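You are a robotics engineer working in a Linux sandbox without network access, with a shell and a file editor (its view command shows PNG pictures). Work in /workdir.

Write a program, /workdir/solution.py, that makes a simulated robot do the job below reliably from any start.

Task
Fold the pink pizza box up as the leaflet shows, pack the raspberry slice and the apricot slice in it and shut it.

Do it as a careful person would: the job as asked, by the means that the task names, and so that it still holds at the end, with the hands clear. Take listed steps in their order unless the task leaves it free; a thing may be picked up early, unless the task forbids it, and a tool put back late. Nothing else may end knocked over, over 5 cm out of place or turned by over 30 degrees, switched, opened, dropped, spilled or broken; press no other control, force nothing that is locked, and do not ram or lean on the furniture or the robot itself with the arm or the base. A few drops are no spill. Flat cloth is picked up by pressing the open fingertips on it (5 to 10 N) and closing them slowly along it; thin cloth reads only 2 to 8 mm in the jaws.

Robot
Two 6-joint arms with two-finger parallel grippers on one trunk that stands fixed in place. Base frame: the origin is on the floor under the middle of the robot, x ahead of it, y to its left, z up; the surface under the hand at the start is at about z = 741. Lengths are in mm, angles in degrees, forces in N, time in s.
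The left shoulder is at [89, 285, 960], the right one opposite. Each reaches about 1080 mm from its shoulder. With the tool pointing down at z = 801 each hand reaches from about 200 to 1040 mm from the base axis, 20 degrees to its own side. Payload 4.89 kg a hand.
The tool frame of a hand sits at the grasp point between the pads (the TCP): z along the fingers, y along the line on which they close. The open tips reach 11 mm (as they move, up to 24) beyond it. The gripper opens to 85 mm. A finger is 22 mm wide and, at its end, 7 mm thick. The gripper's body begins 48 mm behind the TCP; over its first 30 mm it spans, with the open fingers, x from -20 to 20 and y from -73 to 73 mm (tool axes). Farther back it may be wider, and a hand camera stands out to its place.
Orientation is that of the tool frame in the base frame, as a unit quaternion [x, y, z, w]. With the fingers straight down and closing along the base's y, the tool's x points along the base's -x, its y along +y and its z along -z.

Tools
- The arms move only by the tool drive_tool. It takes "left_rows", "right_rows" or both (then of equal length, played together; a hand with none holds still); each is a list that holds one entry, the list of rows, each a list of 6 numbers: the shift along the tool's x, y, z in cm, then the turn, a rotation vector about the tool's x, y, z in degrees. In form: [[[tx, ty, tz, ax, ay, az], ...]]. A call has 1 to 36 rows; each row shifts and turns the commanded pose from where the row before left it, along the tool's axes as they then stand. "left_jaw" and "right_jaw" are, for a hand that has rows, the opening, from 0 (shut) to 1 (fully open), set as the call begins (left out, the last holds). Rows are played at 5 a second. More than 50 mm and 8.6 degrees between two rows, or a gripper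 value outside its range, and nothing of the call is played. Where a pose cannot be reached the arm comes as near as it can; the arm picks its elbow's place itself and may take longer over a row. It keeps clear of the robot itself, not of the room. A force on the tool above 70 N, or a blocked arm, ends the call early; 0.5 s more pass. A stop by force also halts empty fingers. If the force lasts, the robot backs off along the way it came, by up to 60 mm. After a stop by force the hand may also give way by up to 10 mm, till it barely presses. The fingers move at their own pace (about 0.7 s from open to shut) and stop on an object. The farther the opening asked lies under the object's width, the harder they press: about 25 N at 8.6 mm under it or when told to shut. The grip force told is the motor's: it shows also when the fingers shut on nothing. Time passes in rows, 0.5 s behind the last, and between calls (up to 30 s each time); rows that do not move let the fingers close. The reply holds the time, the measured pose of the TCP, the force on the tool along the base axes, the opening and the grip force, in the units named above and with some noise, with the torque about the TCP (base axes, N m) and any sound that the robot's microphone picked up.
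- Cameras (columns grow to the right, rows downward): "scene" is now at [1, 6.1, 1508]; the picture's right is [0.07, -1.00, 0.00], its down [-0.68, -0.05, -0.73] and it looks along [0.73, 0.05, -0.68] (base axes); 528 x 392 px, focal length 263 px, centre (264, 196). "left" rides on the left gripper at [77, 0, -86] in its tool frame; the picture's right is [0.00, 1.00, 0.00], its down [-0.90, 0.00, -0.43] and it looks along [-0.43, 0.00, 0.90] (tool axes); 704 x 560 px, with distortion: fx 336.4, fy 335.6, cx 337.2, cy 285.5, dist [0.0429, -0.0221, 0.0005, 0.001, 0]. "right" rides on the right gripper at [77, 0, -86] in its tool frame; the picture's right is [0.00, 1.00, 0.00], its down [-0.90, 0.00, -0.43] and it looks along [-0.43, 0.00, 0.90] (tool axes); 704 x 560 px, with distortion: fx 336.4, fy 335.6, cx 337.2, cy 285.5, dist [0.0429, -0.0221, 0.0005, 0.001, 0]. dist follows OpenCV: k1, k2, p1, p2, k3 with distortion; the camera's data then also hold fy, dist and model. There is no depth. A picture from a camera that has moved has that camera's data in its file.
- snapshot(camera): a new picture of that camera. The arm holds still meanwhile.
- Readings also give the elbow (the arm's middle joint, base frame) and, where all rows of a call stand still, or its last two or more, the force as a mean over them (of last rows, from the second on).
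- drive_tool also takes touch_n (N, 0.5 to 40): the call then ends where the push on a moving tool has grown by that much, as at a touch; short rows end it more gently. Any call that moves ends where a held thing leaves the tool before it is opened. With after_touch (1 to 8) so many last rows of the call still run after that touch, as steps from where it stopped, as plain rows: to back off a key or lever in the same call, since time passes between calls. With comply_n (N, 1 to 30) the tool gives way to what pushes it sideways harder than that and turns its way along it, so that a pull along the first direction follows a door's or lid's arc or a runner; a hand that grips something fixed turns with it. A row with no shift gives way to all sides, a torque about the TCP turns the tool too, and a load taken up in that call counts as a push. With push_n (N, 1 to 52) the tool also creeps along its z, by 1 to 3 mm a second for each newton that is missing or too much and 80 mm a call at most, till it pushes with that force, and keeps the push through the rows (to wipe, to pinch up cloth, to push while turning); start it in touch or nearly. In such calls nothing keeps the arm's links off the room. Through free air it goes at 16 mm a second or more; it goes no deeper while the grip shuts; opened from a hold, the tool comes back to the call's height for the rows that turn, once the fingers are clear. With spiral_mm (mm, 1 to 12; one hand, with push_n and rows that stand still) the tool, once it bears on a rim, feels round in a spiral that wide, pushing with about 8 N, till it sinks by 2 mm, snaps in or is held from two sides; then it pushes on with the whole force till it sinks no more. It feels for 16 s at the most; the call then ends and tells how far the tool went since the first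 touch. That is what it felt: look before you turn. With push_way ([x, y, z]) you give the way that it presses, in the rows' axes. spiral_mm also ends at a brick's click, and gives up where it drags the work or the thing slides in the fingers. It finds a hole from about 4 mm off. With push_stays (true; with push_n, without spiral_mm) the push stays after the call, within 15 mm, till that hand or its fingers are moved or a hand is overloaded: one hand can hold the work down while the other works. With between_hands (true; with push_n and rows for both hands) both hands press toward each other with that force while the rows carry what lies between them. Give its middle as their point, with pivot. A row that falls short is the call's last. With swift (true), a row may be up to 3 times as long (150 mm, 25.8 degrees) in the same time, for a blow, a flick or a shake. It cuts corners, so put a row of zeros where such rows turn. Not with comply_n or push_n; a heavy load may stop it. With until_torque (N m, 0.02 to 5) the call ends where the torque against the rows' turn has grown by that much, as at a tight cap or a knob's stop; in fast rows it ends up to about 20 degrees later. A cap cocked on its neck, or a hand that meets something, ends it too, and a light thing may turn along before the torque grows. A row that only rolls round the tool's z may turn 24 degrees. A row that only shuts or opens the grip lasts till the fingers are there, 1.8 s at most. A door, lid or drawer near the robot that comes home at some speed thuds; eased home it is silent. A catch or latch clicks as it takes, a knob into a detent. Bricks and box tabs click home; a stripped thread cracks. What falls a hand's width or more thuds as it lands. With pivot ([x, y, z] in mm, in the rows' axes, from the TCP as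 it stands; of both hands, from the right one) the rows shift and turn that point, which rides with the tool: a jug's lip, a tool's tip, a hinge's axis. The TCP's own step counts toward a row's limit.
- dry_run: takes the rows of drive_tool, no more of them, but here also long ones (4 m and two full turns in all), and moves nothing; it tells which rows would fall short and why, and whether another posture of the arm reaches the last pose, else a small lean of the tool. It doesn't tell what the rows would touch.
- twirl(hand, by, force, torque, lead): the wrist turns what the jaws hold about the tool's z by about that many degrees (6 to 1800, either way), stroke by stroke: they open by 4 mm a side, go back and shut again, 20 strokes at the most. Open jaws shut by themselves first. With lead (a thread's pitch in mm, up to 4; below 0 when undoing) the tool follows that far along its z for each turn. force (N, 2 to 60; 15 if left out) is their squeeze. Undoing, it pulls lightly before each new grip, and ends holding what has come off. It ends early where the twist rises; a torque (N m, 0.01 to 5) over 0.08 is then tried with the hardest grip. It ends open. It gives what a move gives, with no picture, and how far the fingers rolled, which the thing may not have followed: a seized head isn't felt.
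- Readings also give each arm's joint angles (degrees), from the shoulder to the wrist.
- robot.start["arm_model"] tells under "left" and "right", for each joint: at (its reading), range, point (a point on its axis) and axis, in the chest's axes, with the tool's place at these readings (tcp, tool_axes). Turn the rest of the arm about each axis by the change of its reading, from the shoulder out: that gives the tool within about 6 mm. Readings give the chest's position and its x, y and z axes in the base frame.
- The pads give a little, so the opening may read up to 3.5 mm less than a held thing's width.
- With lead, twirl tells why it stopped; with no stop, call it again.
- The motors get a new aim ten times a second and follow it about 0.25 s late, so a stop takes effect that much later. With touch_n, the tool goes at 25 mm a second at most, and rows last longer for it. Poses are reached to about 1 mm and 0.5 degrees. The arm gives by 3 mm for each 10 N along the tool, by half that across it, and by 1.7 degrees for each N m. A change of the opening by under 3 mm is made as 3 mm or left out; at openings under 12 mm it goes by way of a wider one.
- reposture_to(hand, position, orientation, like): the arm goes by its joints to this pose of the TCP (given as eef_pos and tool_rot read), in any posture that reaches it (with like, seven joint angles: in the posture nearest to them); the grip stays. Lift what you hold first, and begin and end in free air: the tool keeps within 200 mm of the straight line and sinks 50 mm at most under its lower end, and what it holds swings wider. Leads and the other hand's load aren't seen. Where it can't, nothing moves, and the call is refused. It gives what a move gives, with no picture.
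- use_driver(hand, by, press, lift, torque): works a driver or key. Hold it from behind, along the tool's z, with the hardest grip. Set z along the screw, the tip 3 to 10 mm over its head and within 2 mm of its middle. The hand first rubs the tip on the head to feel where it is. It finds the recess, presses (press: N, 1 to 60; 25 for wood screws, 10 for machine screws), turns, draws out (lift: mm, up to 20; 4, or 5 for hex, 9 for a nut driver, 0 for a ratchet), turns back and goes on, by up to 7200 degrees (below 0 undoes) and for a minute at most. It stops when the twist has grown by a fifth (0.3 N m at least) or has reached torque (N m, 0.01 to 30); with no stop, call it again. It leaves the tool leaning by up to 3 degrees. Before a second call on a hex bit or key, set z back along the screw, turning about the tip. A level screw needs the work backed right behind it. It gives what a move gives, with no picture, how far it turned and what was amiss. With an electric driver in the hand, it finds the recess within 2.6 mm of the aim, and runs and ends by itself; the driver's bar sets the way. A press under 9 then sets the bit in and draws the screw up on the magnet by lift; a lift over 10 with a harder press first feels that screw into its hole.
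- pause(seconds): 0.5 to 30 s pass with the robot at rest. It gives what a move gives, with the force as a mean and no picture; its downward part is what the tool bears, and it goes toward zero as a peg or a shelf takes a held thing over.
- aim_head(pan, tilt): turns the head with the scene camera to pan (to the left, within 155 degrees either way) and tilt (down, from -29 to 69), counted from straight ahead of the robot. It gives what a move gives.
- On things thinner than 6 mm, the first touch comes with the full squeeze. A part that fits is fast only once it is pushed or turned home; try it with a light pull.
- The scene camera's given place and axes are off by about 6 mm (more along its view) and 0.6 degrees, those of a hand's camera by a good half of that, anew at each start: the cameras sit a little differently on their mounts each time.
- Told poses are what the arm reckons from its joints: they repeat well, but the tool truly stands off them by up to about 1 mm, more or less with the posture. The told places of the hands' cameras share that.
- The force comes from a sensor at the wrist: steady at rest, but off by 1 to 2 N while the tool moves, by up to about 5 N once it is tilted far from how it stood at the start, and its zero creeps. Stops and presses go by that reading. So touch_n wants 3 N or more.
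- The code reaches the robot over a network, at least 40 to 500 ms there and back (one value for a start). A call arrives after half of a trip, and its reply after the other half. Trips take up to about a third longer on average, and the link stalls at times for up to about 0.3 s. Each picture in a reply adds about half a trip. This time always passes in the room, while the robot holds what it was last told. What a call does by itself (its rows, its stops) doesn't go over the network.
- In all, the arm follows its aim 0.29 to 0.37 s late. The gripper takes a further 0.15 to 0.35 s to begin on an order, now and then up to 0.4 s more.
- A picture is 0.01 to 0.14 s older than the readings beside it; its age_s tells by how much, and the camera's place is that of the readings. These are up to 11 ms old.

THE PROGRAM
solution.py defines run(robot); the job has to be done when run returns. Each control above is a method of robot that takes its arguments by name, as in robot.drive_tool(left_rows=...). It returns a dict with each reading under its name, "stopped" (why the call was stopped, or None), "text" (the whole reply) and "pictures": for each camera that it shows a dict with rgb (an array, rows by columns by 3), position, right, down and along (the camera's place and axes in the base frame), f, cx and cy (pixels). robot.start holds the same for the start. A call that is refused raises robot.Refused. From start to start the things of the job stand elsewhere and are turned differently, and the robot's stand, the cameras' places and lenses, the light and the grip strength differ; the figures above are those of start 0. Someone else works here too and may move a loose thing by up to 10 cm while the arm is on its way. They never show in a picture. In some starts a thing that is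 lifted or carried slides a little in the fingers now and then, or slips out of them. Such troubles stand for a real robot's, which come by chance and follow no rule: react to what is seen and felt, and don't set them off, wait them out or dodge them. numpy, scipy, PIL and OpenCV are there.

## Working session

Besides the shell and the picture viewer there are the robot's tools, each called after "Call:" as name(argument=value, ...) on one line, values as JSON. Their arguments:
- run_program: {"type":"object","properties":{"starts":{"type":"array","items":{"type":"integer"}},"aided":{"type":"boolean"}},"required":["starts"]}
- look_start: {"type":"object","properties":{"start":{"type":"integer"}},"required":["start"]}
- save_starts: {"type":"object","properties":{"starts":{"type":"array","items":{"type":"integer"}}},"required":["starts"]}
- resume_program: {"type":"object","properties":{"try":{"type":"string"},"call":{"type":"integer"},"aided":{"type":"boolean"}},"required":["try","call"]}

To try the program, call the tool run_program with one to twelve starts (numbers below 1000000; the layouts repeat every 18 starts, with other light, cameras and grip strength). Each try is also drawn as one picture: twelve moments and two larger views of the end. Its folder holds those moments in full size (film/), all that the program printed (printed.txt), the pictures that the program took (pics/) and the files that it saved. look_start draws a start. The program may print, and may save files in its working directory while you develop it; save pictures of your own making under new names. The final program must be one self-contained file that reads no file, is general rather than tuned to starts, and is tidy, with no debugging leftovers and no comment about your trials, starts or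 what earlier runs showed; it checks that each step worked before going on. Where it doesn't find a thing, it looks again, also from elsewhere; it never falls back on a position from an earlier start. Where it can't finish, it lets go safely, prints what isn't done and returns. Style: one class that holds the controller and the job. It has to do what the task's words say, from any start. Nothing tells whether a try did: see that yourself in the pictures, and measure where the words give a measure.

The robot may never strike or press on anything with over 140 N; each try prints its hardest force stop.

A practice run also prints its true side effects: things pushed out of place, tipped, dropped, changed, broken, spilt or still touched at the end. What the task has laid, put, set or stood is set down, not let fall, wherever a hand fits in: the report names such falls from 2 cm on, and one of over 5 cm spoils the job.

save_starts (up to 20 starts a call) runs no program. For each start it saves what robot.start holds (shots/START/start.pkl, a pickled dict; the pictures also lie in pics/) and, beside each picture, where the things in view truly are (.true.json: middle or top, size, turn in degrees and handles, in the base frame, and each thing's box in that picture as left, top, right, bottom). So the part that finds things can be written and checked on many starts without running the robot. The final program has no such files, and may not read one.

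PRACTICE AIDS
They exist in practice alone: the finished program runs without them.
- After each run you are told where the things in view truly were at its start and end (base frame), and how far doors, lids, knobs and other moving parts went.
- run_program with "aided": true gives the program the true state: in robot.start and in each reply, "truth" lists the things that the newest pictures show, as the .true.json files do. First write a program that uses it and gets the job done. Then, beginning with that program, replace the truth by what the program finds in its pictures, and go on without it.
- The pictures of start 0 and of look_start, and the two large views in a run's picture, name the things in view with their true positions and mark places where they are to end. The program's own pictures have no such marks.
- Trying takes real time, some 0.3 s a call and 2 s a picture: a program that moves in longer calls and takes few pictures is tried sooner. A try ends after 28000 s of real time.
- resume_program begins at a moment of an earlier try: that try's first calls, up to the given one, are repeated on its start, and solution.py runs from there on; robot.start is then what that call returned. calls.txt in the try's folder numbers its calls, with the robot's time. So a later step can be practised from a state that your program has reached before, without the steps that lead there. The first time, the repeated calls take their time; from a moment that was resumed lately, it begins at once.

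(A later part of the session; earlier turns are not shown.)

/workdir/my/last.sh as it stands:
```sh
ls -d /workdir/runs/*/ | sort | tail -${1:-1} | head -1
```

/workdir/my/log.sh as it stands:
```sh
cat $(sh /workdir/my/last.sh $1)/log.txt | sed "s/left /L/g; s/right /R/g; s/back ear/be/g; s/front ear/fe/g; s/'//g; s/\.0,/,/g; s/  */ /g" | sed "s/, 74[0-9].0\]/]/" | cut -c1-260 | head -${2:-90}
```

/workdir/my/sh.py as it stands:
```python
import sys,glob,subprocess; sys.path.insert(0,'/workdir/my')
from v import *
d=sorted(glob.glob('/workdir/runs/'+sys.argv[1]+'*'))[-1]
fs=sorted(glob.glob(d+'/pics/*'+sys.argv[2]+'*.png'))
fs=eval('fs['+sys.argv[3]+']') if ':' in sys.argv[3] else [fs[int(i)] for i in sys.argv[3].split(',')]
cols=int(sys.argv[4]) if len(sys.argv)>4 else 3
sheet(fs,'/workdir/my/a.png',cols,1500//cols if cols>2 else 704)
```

```bash
cd /workdir && sh my/log.sh 1 70 | sed -E 's/[LR](fe|be|side): [0-9.]*,? ?//g; s/(front wall|inner wall|wall top): [0-9.]*,? ?//g';  tail -3 runs/026*/calls.txt; python3 my/sh.py 026 left -6: 3
```

```text
 T [[709, 172], 4, 0] {Llid wing: 87.6, lid flap: 91.9, Rlid wing: 89, }
 T [[709, 172], 4, 0] {Llid wing: 87.6, lid flap: 91.9, Rlid wing: 89, }
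over 481.9 Ltip [ 0.8 207.3 7. ] err [ 0.8 -0.5 9.8] F [-5. -2.4 23.8] w 0.0 17.0
 T [[709, 172], 4, 0] {Llid wing: 87.6, lid flap: 172, Rlid wing: 89.0}
 T [[709, 172], 4, 0] {Llid wing: 87.6, lid flap: 100.4, Rlid wing: 89, }
 488.2 Rtip [ -1.4 152. 107. ] err [ -1. 1.9 -22.8] F [ 0.6 -0.3 0.7] w 0.0 19.5
hold 494.0 Rtip [-1.1 -9.7 7.8] err [-1.3 -0. -1.4] F [-0.8 -1.4 28.3] w 0.0 16.9
grip 499.4 Ltip [-77.3 175.7 11.3] err [-0.2 0.8 -0.6] F [-3.4 0.9 1.5] w 2.8 21.9
raise 503.4 Ltip [-77.1 114.4 99.1] err [-0.1 0.9 -0.2] F [-2.3 1.2 -3.3] w 2.8 20.9
 T [[709, 172], 4, 0] {back wall: 58.5, Llid wing: 90.3, lid: 2.1, lid flap: 100.4, Rlid wing: 89, }
 T [[709, 172], 4, 0] {back wall: 19, Llid wing: 87.6, lid: -1.3, lid flap: 100.3, Rlid wing: 89, }
ramp 518.5 Ltip [ 0.3 62.2 126.7] err [0.2 1. 0.7] F [-0. 0.8 -0.5] w 0.0 17.5
 T [[709, 172], 4, 0] {back wall: 90.6, Llid wing: 87.6, lid: 10.4, lid flap: 100.3, Rlid wing: 89, }
 T [[709, 172], 4, 0] {back wall: 42.2, Llid wing: 87.6, lid: 0.7, lid flap: 100.3, Rlid wing: 89, }
 525.6 Rtip [-2.4 -9.1 93.1] err [ -1.5 0.8 -16.7] F [ 1.1 -0.1 0.4] w 0.0 18.9
hold 529.3 Rtip [ -0.9 -75.5 39.3] err [-1.1 0.2 -3.8] F [ 0.3 -1.1 21.5] w 0.0 16.6
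 T [[708, 172], 4, 0] {back wall: 41.9, Llid wing: 87.6, lid: 0.6, lid flap: 100.3, Rlid wing: 89, }
ramp 535.0 Ltip [ 0.1 61.4 126.7] err [-0. 0.2 0.7] F [-0.3 1.2 0.4] w 0.0 16.8
 T [[708, 172], 4, 0] {back wall: 90.6, Llid wing: 87.6, lid: 10.5, lid flap: 100.3, Rlid wing: 89, }
lid 539.6 Ltip [ 0.2 8.4 95.6] err [0.2 0.4 0.3] F [-0.2 0.7 1.2] w 0.0 17.4
 T [[708, 172], 4, 0] {back wall: 90.7, Llid wing: 87.6, lid: 51, lid flap: 100.3, Rlid wing: 89, }
lid 543.5 Ltip [-0.4 -2.3 67.8] err [-0.3 0.5 0.8] F [-0.7 -0.9 1.9] w 0.0 17.0
 T [[708, 172], 4, 0] {back wall: 90.6, Llid wing: 87.6, lid: 70.2, lid flap: 100.3, Rlid wing: 89, }
lid 547.0 Ltip [ 0.3 -5.5 56.5] err [0.2 0.4 0.9] F [-0.4 -0.6 1.1] w 0.0 16.9
 T [[708, 172], 4, 0] {back wall: 90.6, Llid wing: 87.6, lid: 78.8, Rlid wing: 89, }
lid 550.4 Ltip [ 0.1 -11.9 47. ] err [0.1 0. 0.6] F [-0. -0.6 1.2] w 0.0 17.1
 T [[708, 172], 4, 0] {back wall: 90.6, Llid wing: 87.6, lid: 87.3, Rlid wing: 89, }
lid 553.6 Ltip [ 0.3 -12.6 43.7] err [0.2 0.3 0.8] F [ 1.2 -0.3 1.6] w 0.0 17.1
 T [[708, 172], 4, 0] {back wall: 90.5, Llid wing: 87.6, lid: 90.1, Rlid wing: 89, }
lid 556.7 Ltip [ 0.1 -12.4 40.4] err [0. 0.5 0.5] F [ 0.6 -0.7 2.6] w 0.0 16.7
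 T [[708, 172], 4, 0] {back wall: 90.5, Llid wing: 87.6, lid: 92.7, Rlid wing: 89, }
lid 559.9 Ltip [ 0.1 -12.4 40.1] err [-0.1 0.5 4.2] F [-0.4 -0.5 8.1] w 0.0 17.0
 T [[708, 172], 4, 0] {back wall: 90.6, Llid wing: 87.6, lid: 92.7, lid flap: 100.3, Rlid wing: 89, }
off 564.8 Ltip [ -0.2 -13.6 99.7] err [-0.4 -0.6 -0.2] F [ 0. -0.8 0. ] w 0.0 21.9
 T [[708, 172], 4, 0] {back wall: 81.2, Llid wing: 87.6, lid: 67.9, lid flap: 100.2, Rlid wing: 89, }
301 565.3 s snapshot
302 565.9 s snapshot
303 566.6 s snapshot
```

```bash
cd /workdir && ls && ls my runs
```

```text
my
pics
runs
shots
solution.py
start0
my:
a.png
b.png
base.py
exp.py
l002.png
l005.png
l007.png
l009.png
last.sh
log.sh
sc0.png
sc1.png
sc2.png
sh.py
tr.py
v.py

runs:
002_start0
003_start14
004_start14
005_start14
006_start14
007_start14
008_start14
009_start14
010_start14
011_start14
012_start1
013_start1
014_start1
015_start1
016_start1
017_start1
018_start1
019_start1
020_start1
021_start1
022_start1
023_start1
024_start1
025_start1
026_start1
```

```bash
cd /workdir && cat solution.py
```

```text
import numpy as np, cv2, pickle
from scipy.spatial.transform import Rotation as Rot, Slerp
def unit(v):
    v=np.asarray(v,float); return v/np.linalg.norm(v)
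def frame(z,y):
    z=unit(z); y=np.asarray(y,float); y=unit(y-z*(y@z)); return np.column_stack([np.cross(y,z),y,z])
def Rz(a): return Rot.from_euler('z',a,degrees=True).as_matrix()
def Rx(a): return Rot.from_euler('x',a,degrees=True).as_matrix()
def Ry(a): return Rot.from_euler('y',a,degrees=True).as_matrix()
DOWN=np.diag([-1.,1,-1])
class Base:
    def __init__(s,robot):
        s.r=robot; s.last=robot.start; s.cmd={}; s.sync(); s.n=0
    def pose(s,h):
        return np.array(s.last[h+'_eef_pos'],float),Rot.from_quat(s.last[h+'_tool_rot']).as_matrix()
    def sync(s,hs=('left','right')):
        for h in hs: s.cmd[h]=s.pose(h)
    def rows(s,h,way,step,turn):
        p,R=s.cmd[h]; out=[]
        for q,Q in way:
            q=np.array(q,float); rv=Rot.from_matrix(R.T@Q).as_rotvec(degrees=True)
            n=max(1,int(np.ceil(max(np.linalg.norm(q-p)/step,np.linalg.norm(rv)/turn))))
            d=(q-p)/n; dR=Rot.from_rotvec(rv/n,degrees=True).as_matrix()
            for i in range(n):
                out.append([*(R.T@d/10),*(rv/n)]); R=R@dR
            p=q
        return [[float(x) for x in r] for r in out],(p,R)
    def go(s,h,way,step=40,turn=8,jaw=None,**kw):
        rows,end=s.rows(h,way,step,turn)
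        for i in range(0,len(rows),36):
            a={h+'_rows':[rows[i:i+36]]}
            if jaw is not None: a[h+'_jaw']=jaw
            s.last=s.r.drive_tool(**a,**kw)
            if s.last['stopped']: print('STOP',s.last['stopped'][:90]); s.sync([h]); return False
        s.cmd[h]=end
        return True
    def snap(s,c,name=None):
        r=s.r.snapshot(camera=c); s.n+=1
        pickle.dump(r,open(f'{name or "s%02d"%s.n}.pkl','wb'))
        return r
    def truth(s,c='scene',show=True):
        r=s.r.snapshot(camera=c); T={t['name'].replace('pink pizza box','').strip():t for t in r['truth']}
        s.T=T
        if show: print('  T',c,T['']['centre'] if '' in T else None,(T['']['yaw'],T['']['tilt']) if '' in T else None,{k:t['now'] for k,t in T.items() if 'now' in t and abs(t['now'])>0.4})
        return T
    def st(s,tag=''):
        L=s.last; print(tag,'t',L['clock'],*[f"{h[0]} {L[h+'_eef_pos']} F{L[h+'_force']} w{L[h+'_grip_width']}" for h in ('left','right')])
    def extra(s):
        print('   X',[l for l in s.last['text'].split('\n') if not l.startswith(('left_','right_','chest','head','clock','left joints','right joints'))])
def ext(w): return 11+np.sqrt(57.5**2-(37-(85.4-w)/2)**2)-44
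import sys
def tool(yaw=0,lean=0,toward=0):
    a=np.radians(toward)
    return Rot.from_rotvec(np.radians(lean)*np.array([-np.sin(a),np.cos(a),0])).as_matrix()@Rz(yaw)@DOWN
def cs(a): return np.cos(np.radians(a)),np.sin(np.radians(a))
class X(Base):
    def __init__(s,robot):
        sys.stdout=open('log.txt','w',buffering=1); np.set_printoptions(suppress=True)
        super().__init__(robot); s.w={h:s.last[h+'_grip_width'] for h in ('left','right')}; s.z=None; s.calls=0
        s.see()
    def see(s,*cams,tag=''):
        T={}
        for c in cams or ('scene',): T.update(s.truth(c,False))
        if '' in T:
            s.c=np.array(T['']['centre']); 
            if s.z is None: s.z=T['']['foot_top_z'][0]-0.2
            s.c[2]=s.z; s.yaw=T['']['yaw']; s.B=Rz(s.yaw)
        s.T=T
        print('  T',tag,[T['']['centre'],T['']['yaw'],T['']['tilt']] if '' in T else None,{k:t['now'] for k,t in sorted(T.items()) if 'now' in t and abs(t['now'])>0.4})
    def W(s,p,R,w):
        R=s.B@R; return s.c+s.B@np.array(p,float)-R[:,2]*(ext(w)-0.7),R
    def tip(s,h):
        p,R=s.pose(h); return s.B.T@(p+R[:,2]*(ext(s.last[h+'_grip_width'])-0.7)-s.c)
    def mv(s,h,pts,R=None,w=None,tag='',free=False,**kw):
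        if w is not None: s.w[h]=w; kw['jaw']=min(1,w/85)
        way=[s.W(*(p if len(p)==2 else (p,R)),s.w[h]) for p in pts]
        ok=s.go(h,way,**kw)
        err=s.B.T@(s.pose(h)[0]-way[-1][0])
        x=[l for l in s.last['text'].split('\n') if not l.startswith(('left_','right_','chest','head','clock','left joints','right joints','stopped','stops so far'))]
        if tag or x or (ok and np.linalg.norm(err)>8): print(tag,s.last['clock'],h,'tip',s.tip(h).round(1),'err',err.round(1),'F',(s.B.T@s.last[h+'_force']).round(1),'w',s.last[h+'_grip_width'],s.last[h+'_gripper_force'],*x)
        if 'out of reach' in s.last['text'] or 'passed its limit' in s.last['text']: raise SystemExit
        if free: s.sync([h])
        return ok
    def up(s,h,z=70):
        p=s.tip(h); R=s.B.T@s.pose(h)[1]; s.sync([h]); s.mv(h,[(p[0],p[1],z)],R,free=True,step=25)
    def hold(s,h,x,y,R,n=38,z=70,bias=(0,0)):
        s.mv(h,[(x,y,z),(x,y,14)],R,w=0)
        way=unit([-.17+bias[0],bias[1],-1])
        s.mv(h,[(x,y,9)]*4,R,push_n=n,push_way=[float(v) for v in R.T@way],push_stays=True,tag='hold')
    def lift(s,h,H,n,L,R,d=2.5,more=3,to=50,half=11):
        H=np.array(H,float); n=np.array(n,float)
        pt=lambda u,z:(*(H+n*(u+half)),z)
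        for k in range(4):
            s.mv(h,[pt(L+6,50),pt(L+6,8),pt(L+6,3),pt(L+6,3),pt(L+6,3)],R,w=0); f0=np.array(s.last[h+'_force'])
            N=lambda:(s.B.T@(s.last[h+'_force']-f0))[:2]@n
            s.mv(h,[pt(L+5,-.3),pt(L+2,-.3),pt(L,-.3)]+[pt(L-2,-.5)]*3,R); u=L-2
            while N()<2.5 and u>L-9:
                u-=1.5; s.mv(h,[pt(u,-.5)]*3,R)
            e=(s.tip(h)[:2]-H)@n-half-L; print('edge',round(e,1),'N',round(N(),1),'z',s.tip(h)[2].round(1))
            da=np.degrees(3/L)
            A=[da,2*da,3*da]+list(np.arange(4*da,to,5))+[to]*3
            s.mv(h,[pt(e+L*cs(a)[0]-d-more*min(1,a/20),L*cs(a)[1]-.5-3*cs(a)[1]) for a in A],R,tag='lift'); ok=N()>1.5
            s.mv(h,[pt(L*cs(to)[0]+12,L*cs(to)[1]+3)],R)
            if ok: return pt
        raise SystemExit
    def fold(s,h,H,n,L,R,end,r=None,cam='right'):
        pt=s.lift(h,H,n,L,R,to=55)
        r=r or L-11
        s.mv(h,[pt(L,L*.85),pt(L+5,L*.5),pt(L+5,8),pt(L+4,1)]+[pt(L*cs(a)[0]+1,max(1,L*cs(a)[1]-11)) for a in list(range(20,91,10))+[90]*2],R,step=15,tag='up')
        arc=[pt(r*cs(a)[0]+1.4*cs(a)[1],1.4+r*cs(a)[1]-1.4*cs(a)[0]) for a in list(range(100,end,10))+[end]]
        s.mv(h,arc+arc[-1:]*3,R,tag='over'); s.see('scene')
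        s.mv(h,arc[::-2]+[pt(15,r),pt(20,70)],R); s.see('scene')
    def ear(s,h,sx,sy,R,end=160,hx=11,hy=8,r=28,z=6,cam='right'):
        pts=[]
        for a in list(range(0,end,15))+[end]:
            c,n=cs(a); u=np.array([-n,c]); m=np.array([c,n])
            off=1.4+hx*abs(c)+hy*abs(n)
            q=np.array([81.5,66])+u*r+m*off
            pts.append((sx*q[0],sy*q[1],z))
        s.mv(h,[(sx*135,sy*(66+r-8),65),(sx*135,sy*(66+r-8),z)],R,w=0)
        s.mv(h,pts+pts[-1:]*3,R,step=12,tag='ear'); s.see('scene')
        e=pts[-1]
        s.mv(h,[(sx*30,sy*52,z+3),(sx*30,sy*60,65)],R,step=15); s.see('scene')
    def jaw(s,A,t,w,x=0):
        j=np.array(cs(t)); q=np.array(A)-j*w/2
        return (x,q[0],q[1]),tool(0,t,-90)
    def front(s):
        h='right'
        s.lift(h,(0,-69),(0,-1),84.5,tool(),to=65,half=7); s.see('right')
        w=38; way=[]
        for a in range(25,91,8):
            c,n=cs(a); way.append(s.jaw((-69-72*c-9-12*c,1.4+72*n-3),20,w))
        s.mv(h,[s.jaw((-175,70),20,w),s.jaw((-175,25),20,w)],w=w)
        s.mv(h,way+way[-1:]*2,step=15,tag='up'); s.see('right')
        way=[]
        for a in range(0,91,10):
            c,n=cs(a); m=np.array([-c,n]); way.append(s.jaw(np.array([-68,42])+32*np.array([n,c])+(1.4+7*max(0,-m@cs(20)))*m,20,w))
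        s.mv(h,way+way[-1:]*2,tag='over'); s.see('right')
        for b,t in ((20,20),(40,15),(55,10),(70,5),(80,0),(90,0),(96,0)):
            c,n=cs(b); A=np.array([-63+26*c+1.4*n,41.4-26*n+1.4*c]); w=(A[0]+70.4)/cs(t)[0]
            s.mv(h,[s.jaw(A,t,w)]*4,w=w,step=4,tag=f'b{b}'); s.see('right')
        s.mv(h,[(0,-66,18)]*3+[(0,-66,70)],tool(),w=30,step=15); s.see('right')
    def rollpt(s,f,x=0):
        c,n=cs(f); H=np.array([-69+6*cs(f/2)[1],41.4+6*cs(f/2)[0]]); r=np.interp(f,[0,85,110,150,180],[27,27,36,36,32])
        q=H+r*np.array([n,c])+np.array([-c,n])*(1.4+11*abs(c)); return (x,q[0],q[1])
    def roll(s,h='right'):
        R=tool(90); L=84.5
        pt=lambda u,z:(0,-69-u-11,z)
        s.mv(h,[pt(L+3,80),pt(L+3,20)]+[pt(L*cs(a)[0]+1.4,L*cs(a)[1]-11) for a in list(range(20,91,10))+[90]*2],R,w=0,step=15,tag='up'); s.see('right')
        for fs in ((15,30,45,60),(75,90),(105,120),(130,140),(150,160),(165,170),(175,180),(184,188)):
            way=[s.rollpt(f) for f in fs]
            s.mv(h,way+way[-1:]*3,R,step=6,tag=f'f{fs[-1]}'); s.see('left')
        s.mv(h,[(0,-40,12),(0,-35,70)],R,step=10,tag='off'); s.see('left'); s.see('right')
    def plift(s,h,H,n,L,yaw,d=2.5,more=3,to=55,w=78,lean=3.5):
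        H=np.array(H,float); n=np.array(n,float); R=tool(yaw,lean,np.degrees(np.arctan2(n[1],n[0])))
        j=R[:,1]*np.sign(R[:2,1]@n)
        pt=lambda u,z:tuple(np.array([*(H+n*u),z])-j*w/2)
        for k in range(4):
            s.mv(h,[pt(L+6,55),pt(L+6,8),pt(L+6,3),pt(L+6,3),pt(L+6,3)],R,w=w); f0=np.array(s.last[h+'_force'])
            F=lambda:(s.B.T@(s.last[h+'_force']-f0)); N=lambda:F()[:2]@n
            s.mv(h,[pt(L+5,0),pt(L+2,0),pt(L,0)]+[pt(L-2,-.2)]*3,R); u=L-2
            while N()<2.5 and u>L-9:
                u-=1.5; s.mv(h,[pt(u,-.2)]*3,R)
            P=s.tip(h)+j*s.last[h+'_grip_width']/2
            e=(P[:2]-H)@n-L; print('edge',round(e,1),'F',F().round(1),'z',P[2].round(1),'w',s.last[h+'_grip_width'])
            da=np.degrees(3/L)
            A=[da,2*da,3*da]+list(np.arange(4*da,to,5))+[to]*3
            s.mv(h,[pt(e+L*cs(a)[0]-d-more*min(1,a/20),L*cs(a)[1]-.2-3*cs(a)[1]) for a in A],R,tag='lift'); ok=np.linalg.norm(F())>1.5 or L>60
            s.mv(h,[pt(L*cs(to)[0]+5,L*cs(to)[1]+8),pt(L+5,max(55,L*cs(to)[1]+10))],R,step=15)
            if ok: return
        raise SystemExit
    def pfold(s,h,H,n,L,yaw,R,ends,r=None,half=11,cam='right',**kw):
        s.plift(h,H,n,L,yaw,**kw); H=np.array(H,float); n=np.array(n,float)
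        pt=lambda u,z:(*(H+n*(u+half)),z)
        r=r or L-11
        s.mv(h,[pt(L+8,55)]*2,R,w=0)
        s.mv(h,[pt(L+8,L*.5),pt(L+5,8),pt(L+4,2)]+[pt(L*cs(a)[0]+1,max(2,L*cs(a)[1]-11)) for a in list(range(20,91,10))+[90]*2],R,step=15,tag='up')
        for end in ends:
            arc=[pt(r*cs(a)[0]+1.4*cs(a)[1],1.4+r*cs(a)[1]-1.4*cs(a)[0]) for a in list(range(100,end,10))+[end]]
            s.mv(h,arc+arc[-1:]*3,R,tag='over',step=10); s.see('scene')
            s.mv(h,arc[::-2]+[pt(15,r)],R); s.see('scene')
        s.mv(h,[pt(15,70)],R)
    def ang(s,name):
        s.see('scene'); return s.T[name]['now']
    def lift2(s,h,H,n,L,yaw,d=2.5,more=2.5,to=42,w=82,lean=2.8):
        H=np.array(H,float); n=np.array(n,float); R=tool(yaw,lean,np.degrees(np.arctan2(n[1],n[0])))
        j=R[:,1]*np.sign(R[:2,1]@n)
        pt=lambda u,z:tuple(np.array([*(H+n*u),z])-j*w/2)
        s.mv(h,[pt(L+6,55),pt(L+6,8),pt(L+6,3),pt(L+6,3),pt(L+6,3)],R,w=w); f0=np.array(s.last[h+'_force'])
        F=lambda:(s.B.T@(s.last[h+'_force']-f0)); N=lambda:F()[:2]@n
        s.mv(h,[pt(L+5,0),pt(L+2,0),pt(L,0)]+[pt(L-2,-.3)]*3,R); u=L-2
        while N()<2.5 and u>L-9:
            u-=1.5; s.mv(h,[pt(u,-.3)]*3,R)
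        P=s.tip(h)+j*s.last[h+'_grip_width']/2
        e=(P[:2]-H)@n-L; print('edge',round(e,1),'F',F().round(1),'z',P[2].round(1),'w',s.last[h+'_grip_width'])
        da=np.degrees(3/L)
        A=[da,2*da,3*da]+list(np.arange(4*da,to,5))+[to]*3
        s.mv(h,[pt(e+L*cs(a)[0]+1.4*cs(a)[1]-d-more*min(1,a/15),L*cs(a)[1]-.3-4*cs(a)[1]) for a in A],R,tag='lift')
        s.mv(h,[pt(L+6,L*cs(to)[1]),pt(L+6,max(50,L*cs(to)[1]))],R,step=10); s.see('scene',h)
    def fold2(s,h,H,n,L,yaw,R,name,want,first=150,half=11,top_end=185,**kw):
        for k in range(3):
            s.lift2(h,H,n,L,yaw,**kw)
            if s.T[name]['now']>6: break
        else: raise SystemExit
        H=np.array(H,float); n=np.array(n,float)
        pt=lambda u,z:(*(H+n*(u+half)),z)
        a0=15
        s.mv(h,[pt(L+6,55)]*2,R,w=0)
        s.mv(h,[pt(L+5,8),pt(L+4,1)]+[pt(L*cs(a)[0]+1.4*cs(a)[1]-1,max(1,L*(cs(a)[1]-cs(a0)[1]))) for a in list(range(a0,91,10))+[90]*3],R,step=15,tag='up')
        top=lambda a:pt(L*cs(a)[0]-8,1.4+L*cs(a)[1]-1.4*cs(a)[0])
        z1=top(130)[2]; end=first
        for k in range(5):
            arc=[pt(2,z1-3),pt(-L*.3,z1-3)]+[top(a) for a in list(np.arange(135,end,6))+[end]]
            s.mv(h,arc+arc[-1:]*3,R,tag=f'over{end:.0f}',step=8); s.see('scene')
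            s.mv(h,[top(140),pt(-L*.5,L+6),pt(15,L+6),pt(15,z1)],R,step=12); s.see('scene',h); a=s.T[name]['now']
            if a<50: raise SystemExit
            if a>want-2 or end>=top_end: break
            end=min(top_end,end+max(1.5,(want-a)*1.1))
        s.mv(h,[pt(15,70)],R)
    def pinch(s,h='right'):
        def outer(y,z,t,w): return s.jaw(np.array([y,z])+w*np.array(cs(t)),t,w)
        s.mv(h,[outer(-118,80,25,85)]*3+[outer(-118,25,25,85),outer(-100,16,25,85)],w=85,step=20)
        s.mv(h,[outer(-85,20,25,85),outer(-75,24,25,85)]+[outer(-66,24,25,85)]*3,step=5,tag='up')
        for b,t in ((10,22),(30,15),(48,8),(62,0)):
            c,n=cs(b); A=np.array([-63+35*c+1.4*n,41.4-35*n+1.4*c-2]); w=(A[0]+67.5)/cs(t)[0]
            s.mv(h,[s.jaw(A,t,w)]*4,w=w,step=4,tag=f'b{b}'); s.see('right')
        z=s.tip(h)[2]
        s.mv(h,[((0,-60,z),tool())]*6,w=0,tag='shut'); s.see('right')
        for dz in (2,4,6,8,4,0,-2):
            y=-70.4+s.last[h+'_grip_width']/2+1
            s.mv(h,[((0,y,z+dz),tool())]*5,tag=f'dz{dz}'); s.see('right')
        s.mv(h,[(0,-66,z)]*4+[(0,-66,70)],tool(),w=40,step=15,tag='off'); s.see('right')
    def lidpt(s,b,g,r,dz=0):
        q=np.array([69,1.4])+39*np.array(cs(b))+r*np.array(cs(g))+1.4*np.array(cs(g-90))
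        return (0,q[0]+11,q[1]+dz)
    def lp(s,b,g,r,lean,dz=0):
        q=np.array([69,1.4])+39*np.array(cs(b))+r*np.array(cs(g))+1.4*np.array(cs(g-90))
        return (0,q[0]+11*cs(lean)[0],q[1]+dz-11*cs(lean)[1]),tool(-90,lean,90)
def run(robot):
    s=X(robot); s.z=742.8; s.see(); h='left'; lp=s.lp
    HR=tool(90,30,-90); HL=tool(-90,30,90); D=tool(); J=tool(-90)
    L=32; pt=lambda u,z:(0,236.5+u+11,z); top=lambda a:pt(L*cs(a)[0]-8,1.4+L*cs(a)[1]-1.4*cs(a)[0])
    s.mv(h,[pt(8,24),pt(2,24),pt(-10,24)]+[top(a) for a in range(135,191,6)]+[top(190)]*3,J,step=8,tag='over'); s.see('scene','left')
    s.mv(h,[top(140),pt(-16,38),pt(-16,70)],J); s.see('scene','left')
    s.up('right',130); s.mv('right',[(0,100,120),(0,-10,110)],HR); s.hold('right',0,-10,HR,n=30)
    s.mv(h,[(-77,190,60)]*3+[(-77,175,12)],HL,w=30)
    s.mv(h,[(-77,175,12)]*5,HL,w=0,tag='grip')
    way=[((-77,69+(106+min(1,a/6))*cs(a)[0]-10.6*cs(a)[1],1.4+(106+min(1,a/6))*cs(a)[1]+10.6*cs(a)[0]),tool(-90,30-a,90)) for a in range(0,61,5)]
    s.mv(h,way+way[-1:]*2,tag='raise'); s.see('scene','left')
    s.mv(h,way[-1:]*4,w=30)
    s.mv(h,[((-77,90,150),J),((0,280,150),HL)]); s.see('scene')
    if s.T['back wall']['now']<9: return
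    ramp=[]
    for a in range(15,46,5):
        y,z=69+169*cs(a)[0],169*cs(a)[1]; d=28+a/5
        ramp.append(((0,y-d*.5+9.5,max(9,z-d*.866-5.5)),HL))
    ramp=[((0,275,60),HL)]*2+[((0,255,9),HL)]+ramp+[lp(60,60,100,30),lp(75,75,95,30),lp(90,92,92,30),lp(90,102,92,25)]
    s.mv(h,ramp+ramp[-1:]*2,w=0,step=15,tag='ramp'); s.see('scene')
    s.mv(h,ramp[::-1][:8]+[((0,275,100),HL)]); s.see('scene')
    HC=tool(90,15,-90)
    s.up('right',110); s.mv('right',[(0,-76,80),(0,-76,47)],HC)
    s.mv('right',[(0,-76,43)]*4,HC,push_n=22,push_way=[float(v) for v in HC.T@unit([-.17,0,-1])],push_stays=True,tag='hold'); s.see('right')
    s.mv(h,ramp[7:],step=15,tag='ramp'); s.see('scene')
    def do(*ways):
      for way in ways:
        way=[lp(*a) for a in way]
        s.mv(h,way+way[-1:]*3,step=8,tag='lid'); s.see('scene','left')
        if np.linalg.norm(s.last['left_force'])>20: break
    do([(91,110,92,20),(91,120,92,15),(91,130,92,15),(90,142,92,15)],[(88,150,92,15),(84,158,92,15),(83,162,92,15)],[(83,166,92,12),(83,170,92,10)],[(86,174,92,10),(90,176,92,10)],[(91,180,92,10,3)],[(91,180,92,10,0)],[(91,180,92,10,-4)])
    s.mv(h,[lp(91,180,92,10,60)],step=5,tag='off'); s.see('scene','left','right')
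```

```bash
cd /workdir && ls runs/026_start1 runs/026_start1/film; ls runs/026_start1/pics | tail -20; tail -42 runs/026_start1/log.txt | cut -c1-420; ls pics start0 start0/pics
```

```text
runs/026_start1:
calls.txt
film
film.png
log.txt
pics
printed.txt
solution.py

runs/026_start1/film:
00_473s.png
01_476s.png
02_482s.png
03_504s.png
04_519s.png
05_523s.png
06_540s.png
07_544s.png
08_551s.png
09_557s.png
10_560s.png
11_567s.png
339_left.json
339_left.png
341_scene.json
341_scene.png
342_left.json
342_left.png
344_scene.json
344_scene.png
345_left.json
345_left.png
347_scene.json
347_scene.png
348_left.json
348_left.png
350_scene.json
350_scene.png
351_left.json
351_left.png
352_right.json
352_right.png
  T  [[709.0, 172.0, 745.0], 4.0, 0] {'left back ear': 84.7, 'left lid wing': 87.6, 'left side': 89.5, 'lid flap': 91.9, 'right back ear': 86.2, 'right lid wing': 89.0, 'wall top': 85.1}
  T  [[709.0, 172.0, 745.0], 4.0, 0] {'left back ear': 84.7, 'left lid wing': 87.6, 'left side': 89.5, 'lid flap': 91.9, 'right back ear': 86.2, 'right lid wing': 89.0, 'wall top': 85.1}
over 481.9 left tip [  0.8 207.3   7. ] err [ 0.8 -0.5  9.8] F [-5.  -2.4 23.8] w 0.0 17.0
  T  [[709.0, 172.0, 745.0], 4.0, 0] {'left back ear': 84.7, 'left lid wing': 87.6, 'left side': 89.5, 'lid flap': 172.0, 'right back ear': 86.2, 'right lid wing': 89.0}
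  T  [[709.0, 172.0, 745.0], 4.0, 0] {'left back ear': 84.7, 'left lid wing': 87.6, 'left side': 89.5, 'lid flap': 100.4, 'right back ear': 86.2, 'right lid wing': 89.0, 'right side': 89.5, 'wall top': 85.1}
 488.2 right tip [ -1.4 152.  107. ] err [ -1.    1.9 -22.8] F [ 0.6 -0.3  0.7] w 0.0 19.5
hold 494.0 right tip [-1.1 -9.7  7.8] err [-1.3 -0.  -1.4] F [-0.8 -1.4 28.3] w 0.0 16.9
grip 499.4 left tip [-77.3 175.7  11.3] err [-0.2  0.8 -0.6] F [-3.4  0.9  1.5] w 2.8 21.9
raise 503.4 left tip [-77.1 114.4  99.1] err [-0.1  0.9 -0.2] F [-2.3  1.2 -3.3] w 2.8 20.9
  T  [[709.0, 172.0, 744.0], 4.0, 0] {'back wall': 58.5, 'left back ear': 86.9, 'left lid wing': 90.3, 'left side': 89.5, 'lid': 2.1, 'lid flap': 100.4, 'right back ear': 86.8, 'right lid wing': 89.0, 'right side': 89.5}
  T  [[709.0, 172.0, 744.0], 4.0, 0] {'back wall': 19.0, 'left back ear': 84.8, 'left lid wing': 87.6, 'left side': 89.5, 'lid': -1.3, 'lid flap': 100.3, 'right back ear': 86.3, 'right lid wing': 89.0, 'right side': 89.5}
ramp 518.5 left tip [  0.3  62.2 126.7] err [0.2 1.  0.7] F [-0.   0.8 -0.5] w 0.0 17.5
  T  [[709.0, 172.0, 744.0], 4.0, 0] {'back wall': 90.6, 'left back ear': 90.0, 'left lid wing': 87.6, 'left side': 89.5, 'lid': 10.4, 'lid flap': 100.3, 'right back ear': 90.0, 'right lid wing': 89.0, 'right side': 89.5}
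  T  [[709.0, 172.0, 744.0], 4.0, 0] {'back wall': 42.2, 'left back ear': 85.1, 'left lid wing': 87.6, 'left side': 89.5, 'lid': 0.7, 'lid flap': 100.3, 'right back ear': 86.3, 'right lid wing': 89.0, 'right side': 89.5}
 525.6 right tip [-2.4 -9.1 93.1] err [ -1.5   0.8 -16.7] F [ 1.1 -0.1  0.4] w 0.0 18.9
hold 529.3 right tip [ -0.9 -75.5  39.3] err [-1.1  0.2 -3.8] F [ 0.3 -1.1 21.5] w 0.0 16.6
  T  [[708.0, 172.0, 745.0], 4.0, 0] {'back wall': 41.9, 'front wall': 90.2, 'inner wall': 93.8, 'left back ear': 85.0, 'left lid wing': 87.6, 'left side': 89.5, 'lid': 0.6, 'lid flap': 100.3, 'right back ear': 86.3, 'right lid wing': 89.0, 'right side': 89.5, 'wall top': 85.1}
ramp 535.0 left tip [  0.1  61.4 126.7] err [-0.   0.2  0.7] F [-0.3  1.2  0.4] w 0.0 16.8
  T  [[708.0, 172.0, 745.0], 4.0, 0] {'back wall': 90.6, 'front wall': 90.6, 'inner wall': 93.8, 'left back ear': 90.0, 'left lid wing': 87.6, 'left side': 89.5, 'lid': 10.5, 'lid flap': 100.3, 'right back ear': 90.0, 'right lid wing': 89.0, 'right side': 89.5, 'wall top': 85.1}
lid 539.6 left tip [ 0.2  8.4 95.6] err [0.2 0.4 0.3] F [-0.2  0.7  1.2] w 0.0 17.4
  T  [[708.0, 172.0, 745.0], 4.0, 0] {'back wall': 90.7, 'front wall': 90.6, 'inner wall': 93.8, 'left back ear': 90.1, 'left lid wing': 87.6, 'left side': 89.5, 'lid': 51.0, 'lid flap': 100.3, 'right back ear': 90.1, 'right lid wing': 89.0, 'right side': 89.5, 'wall top': 85.1}
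lid 543.5 left tip [-0.4 -2.3 67.8] err [-0.3  0.5  0.8] F [-0.7 -0.9  1.9] w 0.0 17.0
  T  [[708.0, 172.0, 744.0], 4.0, 0] {'back wall': 90.6, 'front wall': 90.6, 'inner wall': 93.8, 'left lid wing': 87.6, 'left side': 89.5, 'lid': 70.2, 'lid flap': 100.3, 'right lid wing': 89.0, 'right side': 89.5, 'wall top': 85.1}
lid 547.0 left tip [ 0.3 -5.5 56.5] err [0.2 0.4 0.9] F [-0.4 -0.6  1.1] w 0.0 16.9
  T  [[708.0, 172.0, 744.0], 4.0, 0] {'back wall': 90.6, 'front wall': 90.6, 'inner wall': 93.8, 'left back ear': 90.0, 'left lid wing': 87.6, 'left side': 89.5, 'lid': 78.8, 'right back ear': 90.0, 'right lid wing': 89.0, 'right side': 89.5, 'wall top': 85.1}
lid 550.4 left tip [  0.1 -11.9  47. ] err [0.1 0.  0.6] F [-0.  -0.6  1.2] w 0.0 17.1
  T  [[708.0, 172.0, 744.0], 4.0, 0] {'back wall': 90.6, 'front wall': 90.6, 'inner wall': 93.8, 'left back ear': 90.0, 'left lid wing': 87.6, 'left side': 89.5, 'lid': 87.3, 'right back ear': 90.0, 'right lid wing': 89.0, 'right side': 89.5, 'wall top': 85.1}
lid 553.6 left tip [  0.3 -12.6  43.7] err [0.2 0.3 0.8] F [ 1.2 -0.3  1.6] w 0.0 17.1
  T  [[708.0, 172.0, 744.0], 4.0, 0] {'back wall': 90.5, 'front wall': 90.5, 'inner wall': 93.8, 'left back ear': 89.9, 'left lid wing': 87.6, 'left side': 89.5, 'lid': 90.1, 'right back ear': 89.9, 'right lid wing': 89.0, 'right side': 89.5, 'wall top': 85.1}
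lid 556.7 left tip [  0.1 -12.4  40.4] err [0.  0.5 0.5] F [ 0.6 -0.7  2.6] w 0.0 16.7
  T  [[708.0, 172.0, 744.0], 4.0, 0] {'back wall': 90.5, 'front wall': 90.6, 'inner wall': 93.8, 'left back ear': 89.9, 'left lid wing': 87.6, 'left side': 89.5, 'lid': 92.7, 'right back ear': 89.9, 'right lid wing': 89.0, 'right side': 89.5, 'wall top': 85.1}
lid 559.9 left tip [  0.1 -12.4  40.1] err [-0.1  0.5  4.2] F [-0.4 -0.5  8.1] w 0.0 17.0
  T  [[708.0, 172.0, 744.0], 4.0, 0] {'back wall': 90.6, 'front wall': 90.6, 'inner wall': 93.8, 'left back ear': 89.9, 'left lid wing': 87.6, 'left side': 89.5, 'lid': 92.7, 'lid flap': 100.3, 'right back ear': 89.9, 'right lid wing': 89.0, 'right side': 89.5, 'wall top': 85.1}
off 564.8 left tip [ -0.2 -13.6  99.7] err [-0.4 -0.6 -0.2] F [ 0.  -0.8  0. ] w 0.0 21.9
  T  [[708.0, 172.0, 744.0], 4.0, 0] {'back wall': 81.2, 'front wall': 90.6, 'inner wall': 93.8, 'left back ear': 88.8, 'left lid wing': 87.6, 'left side': 89.5, 'lid': 67.9, 'lid flap': 100.2, 'right back ear': 88.8, 'right lid wing': 89.0, 'right side': 89.5, 'wall top': 85.1}
pics:

start0:
pics

start0/pics:
000_left.json
000_left.png
000_right.json
000_right.png
000_scene.json
000_scene.png
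```

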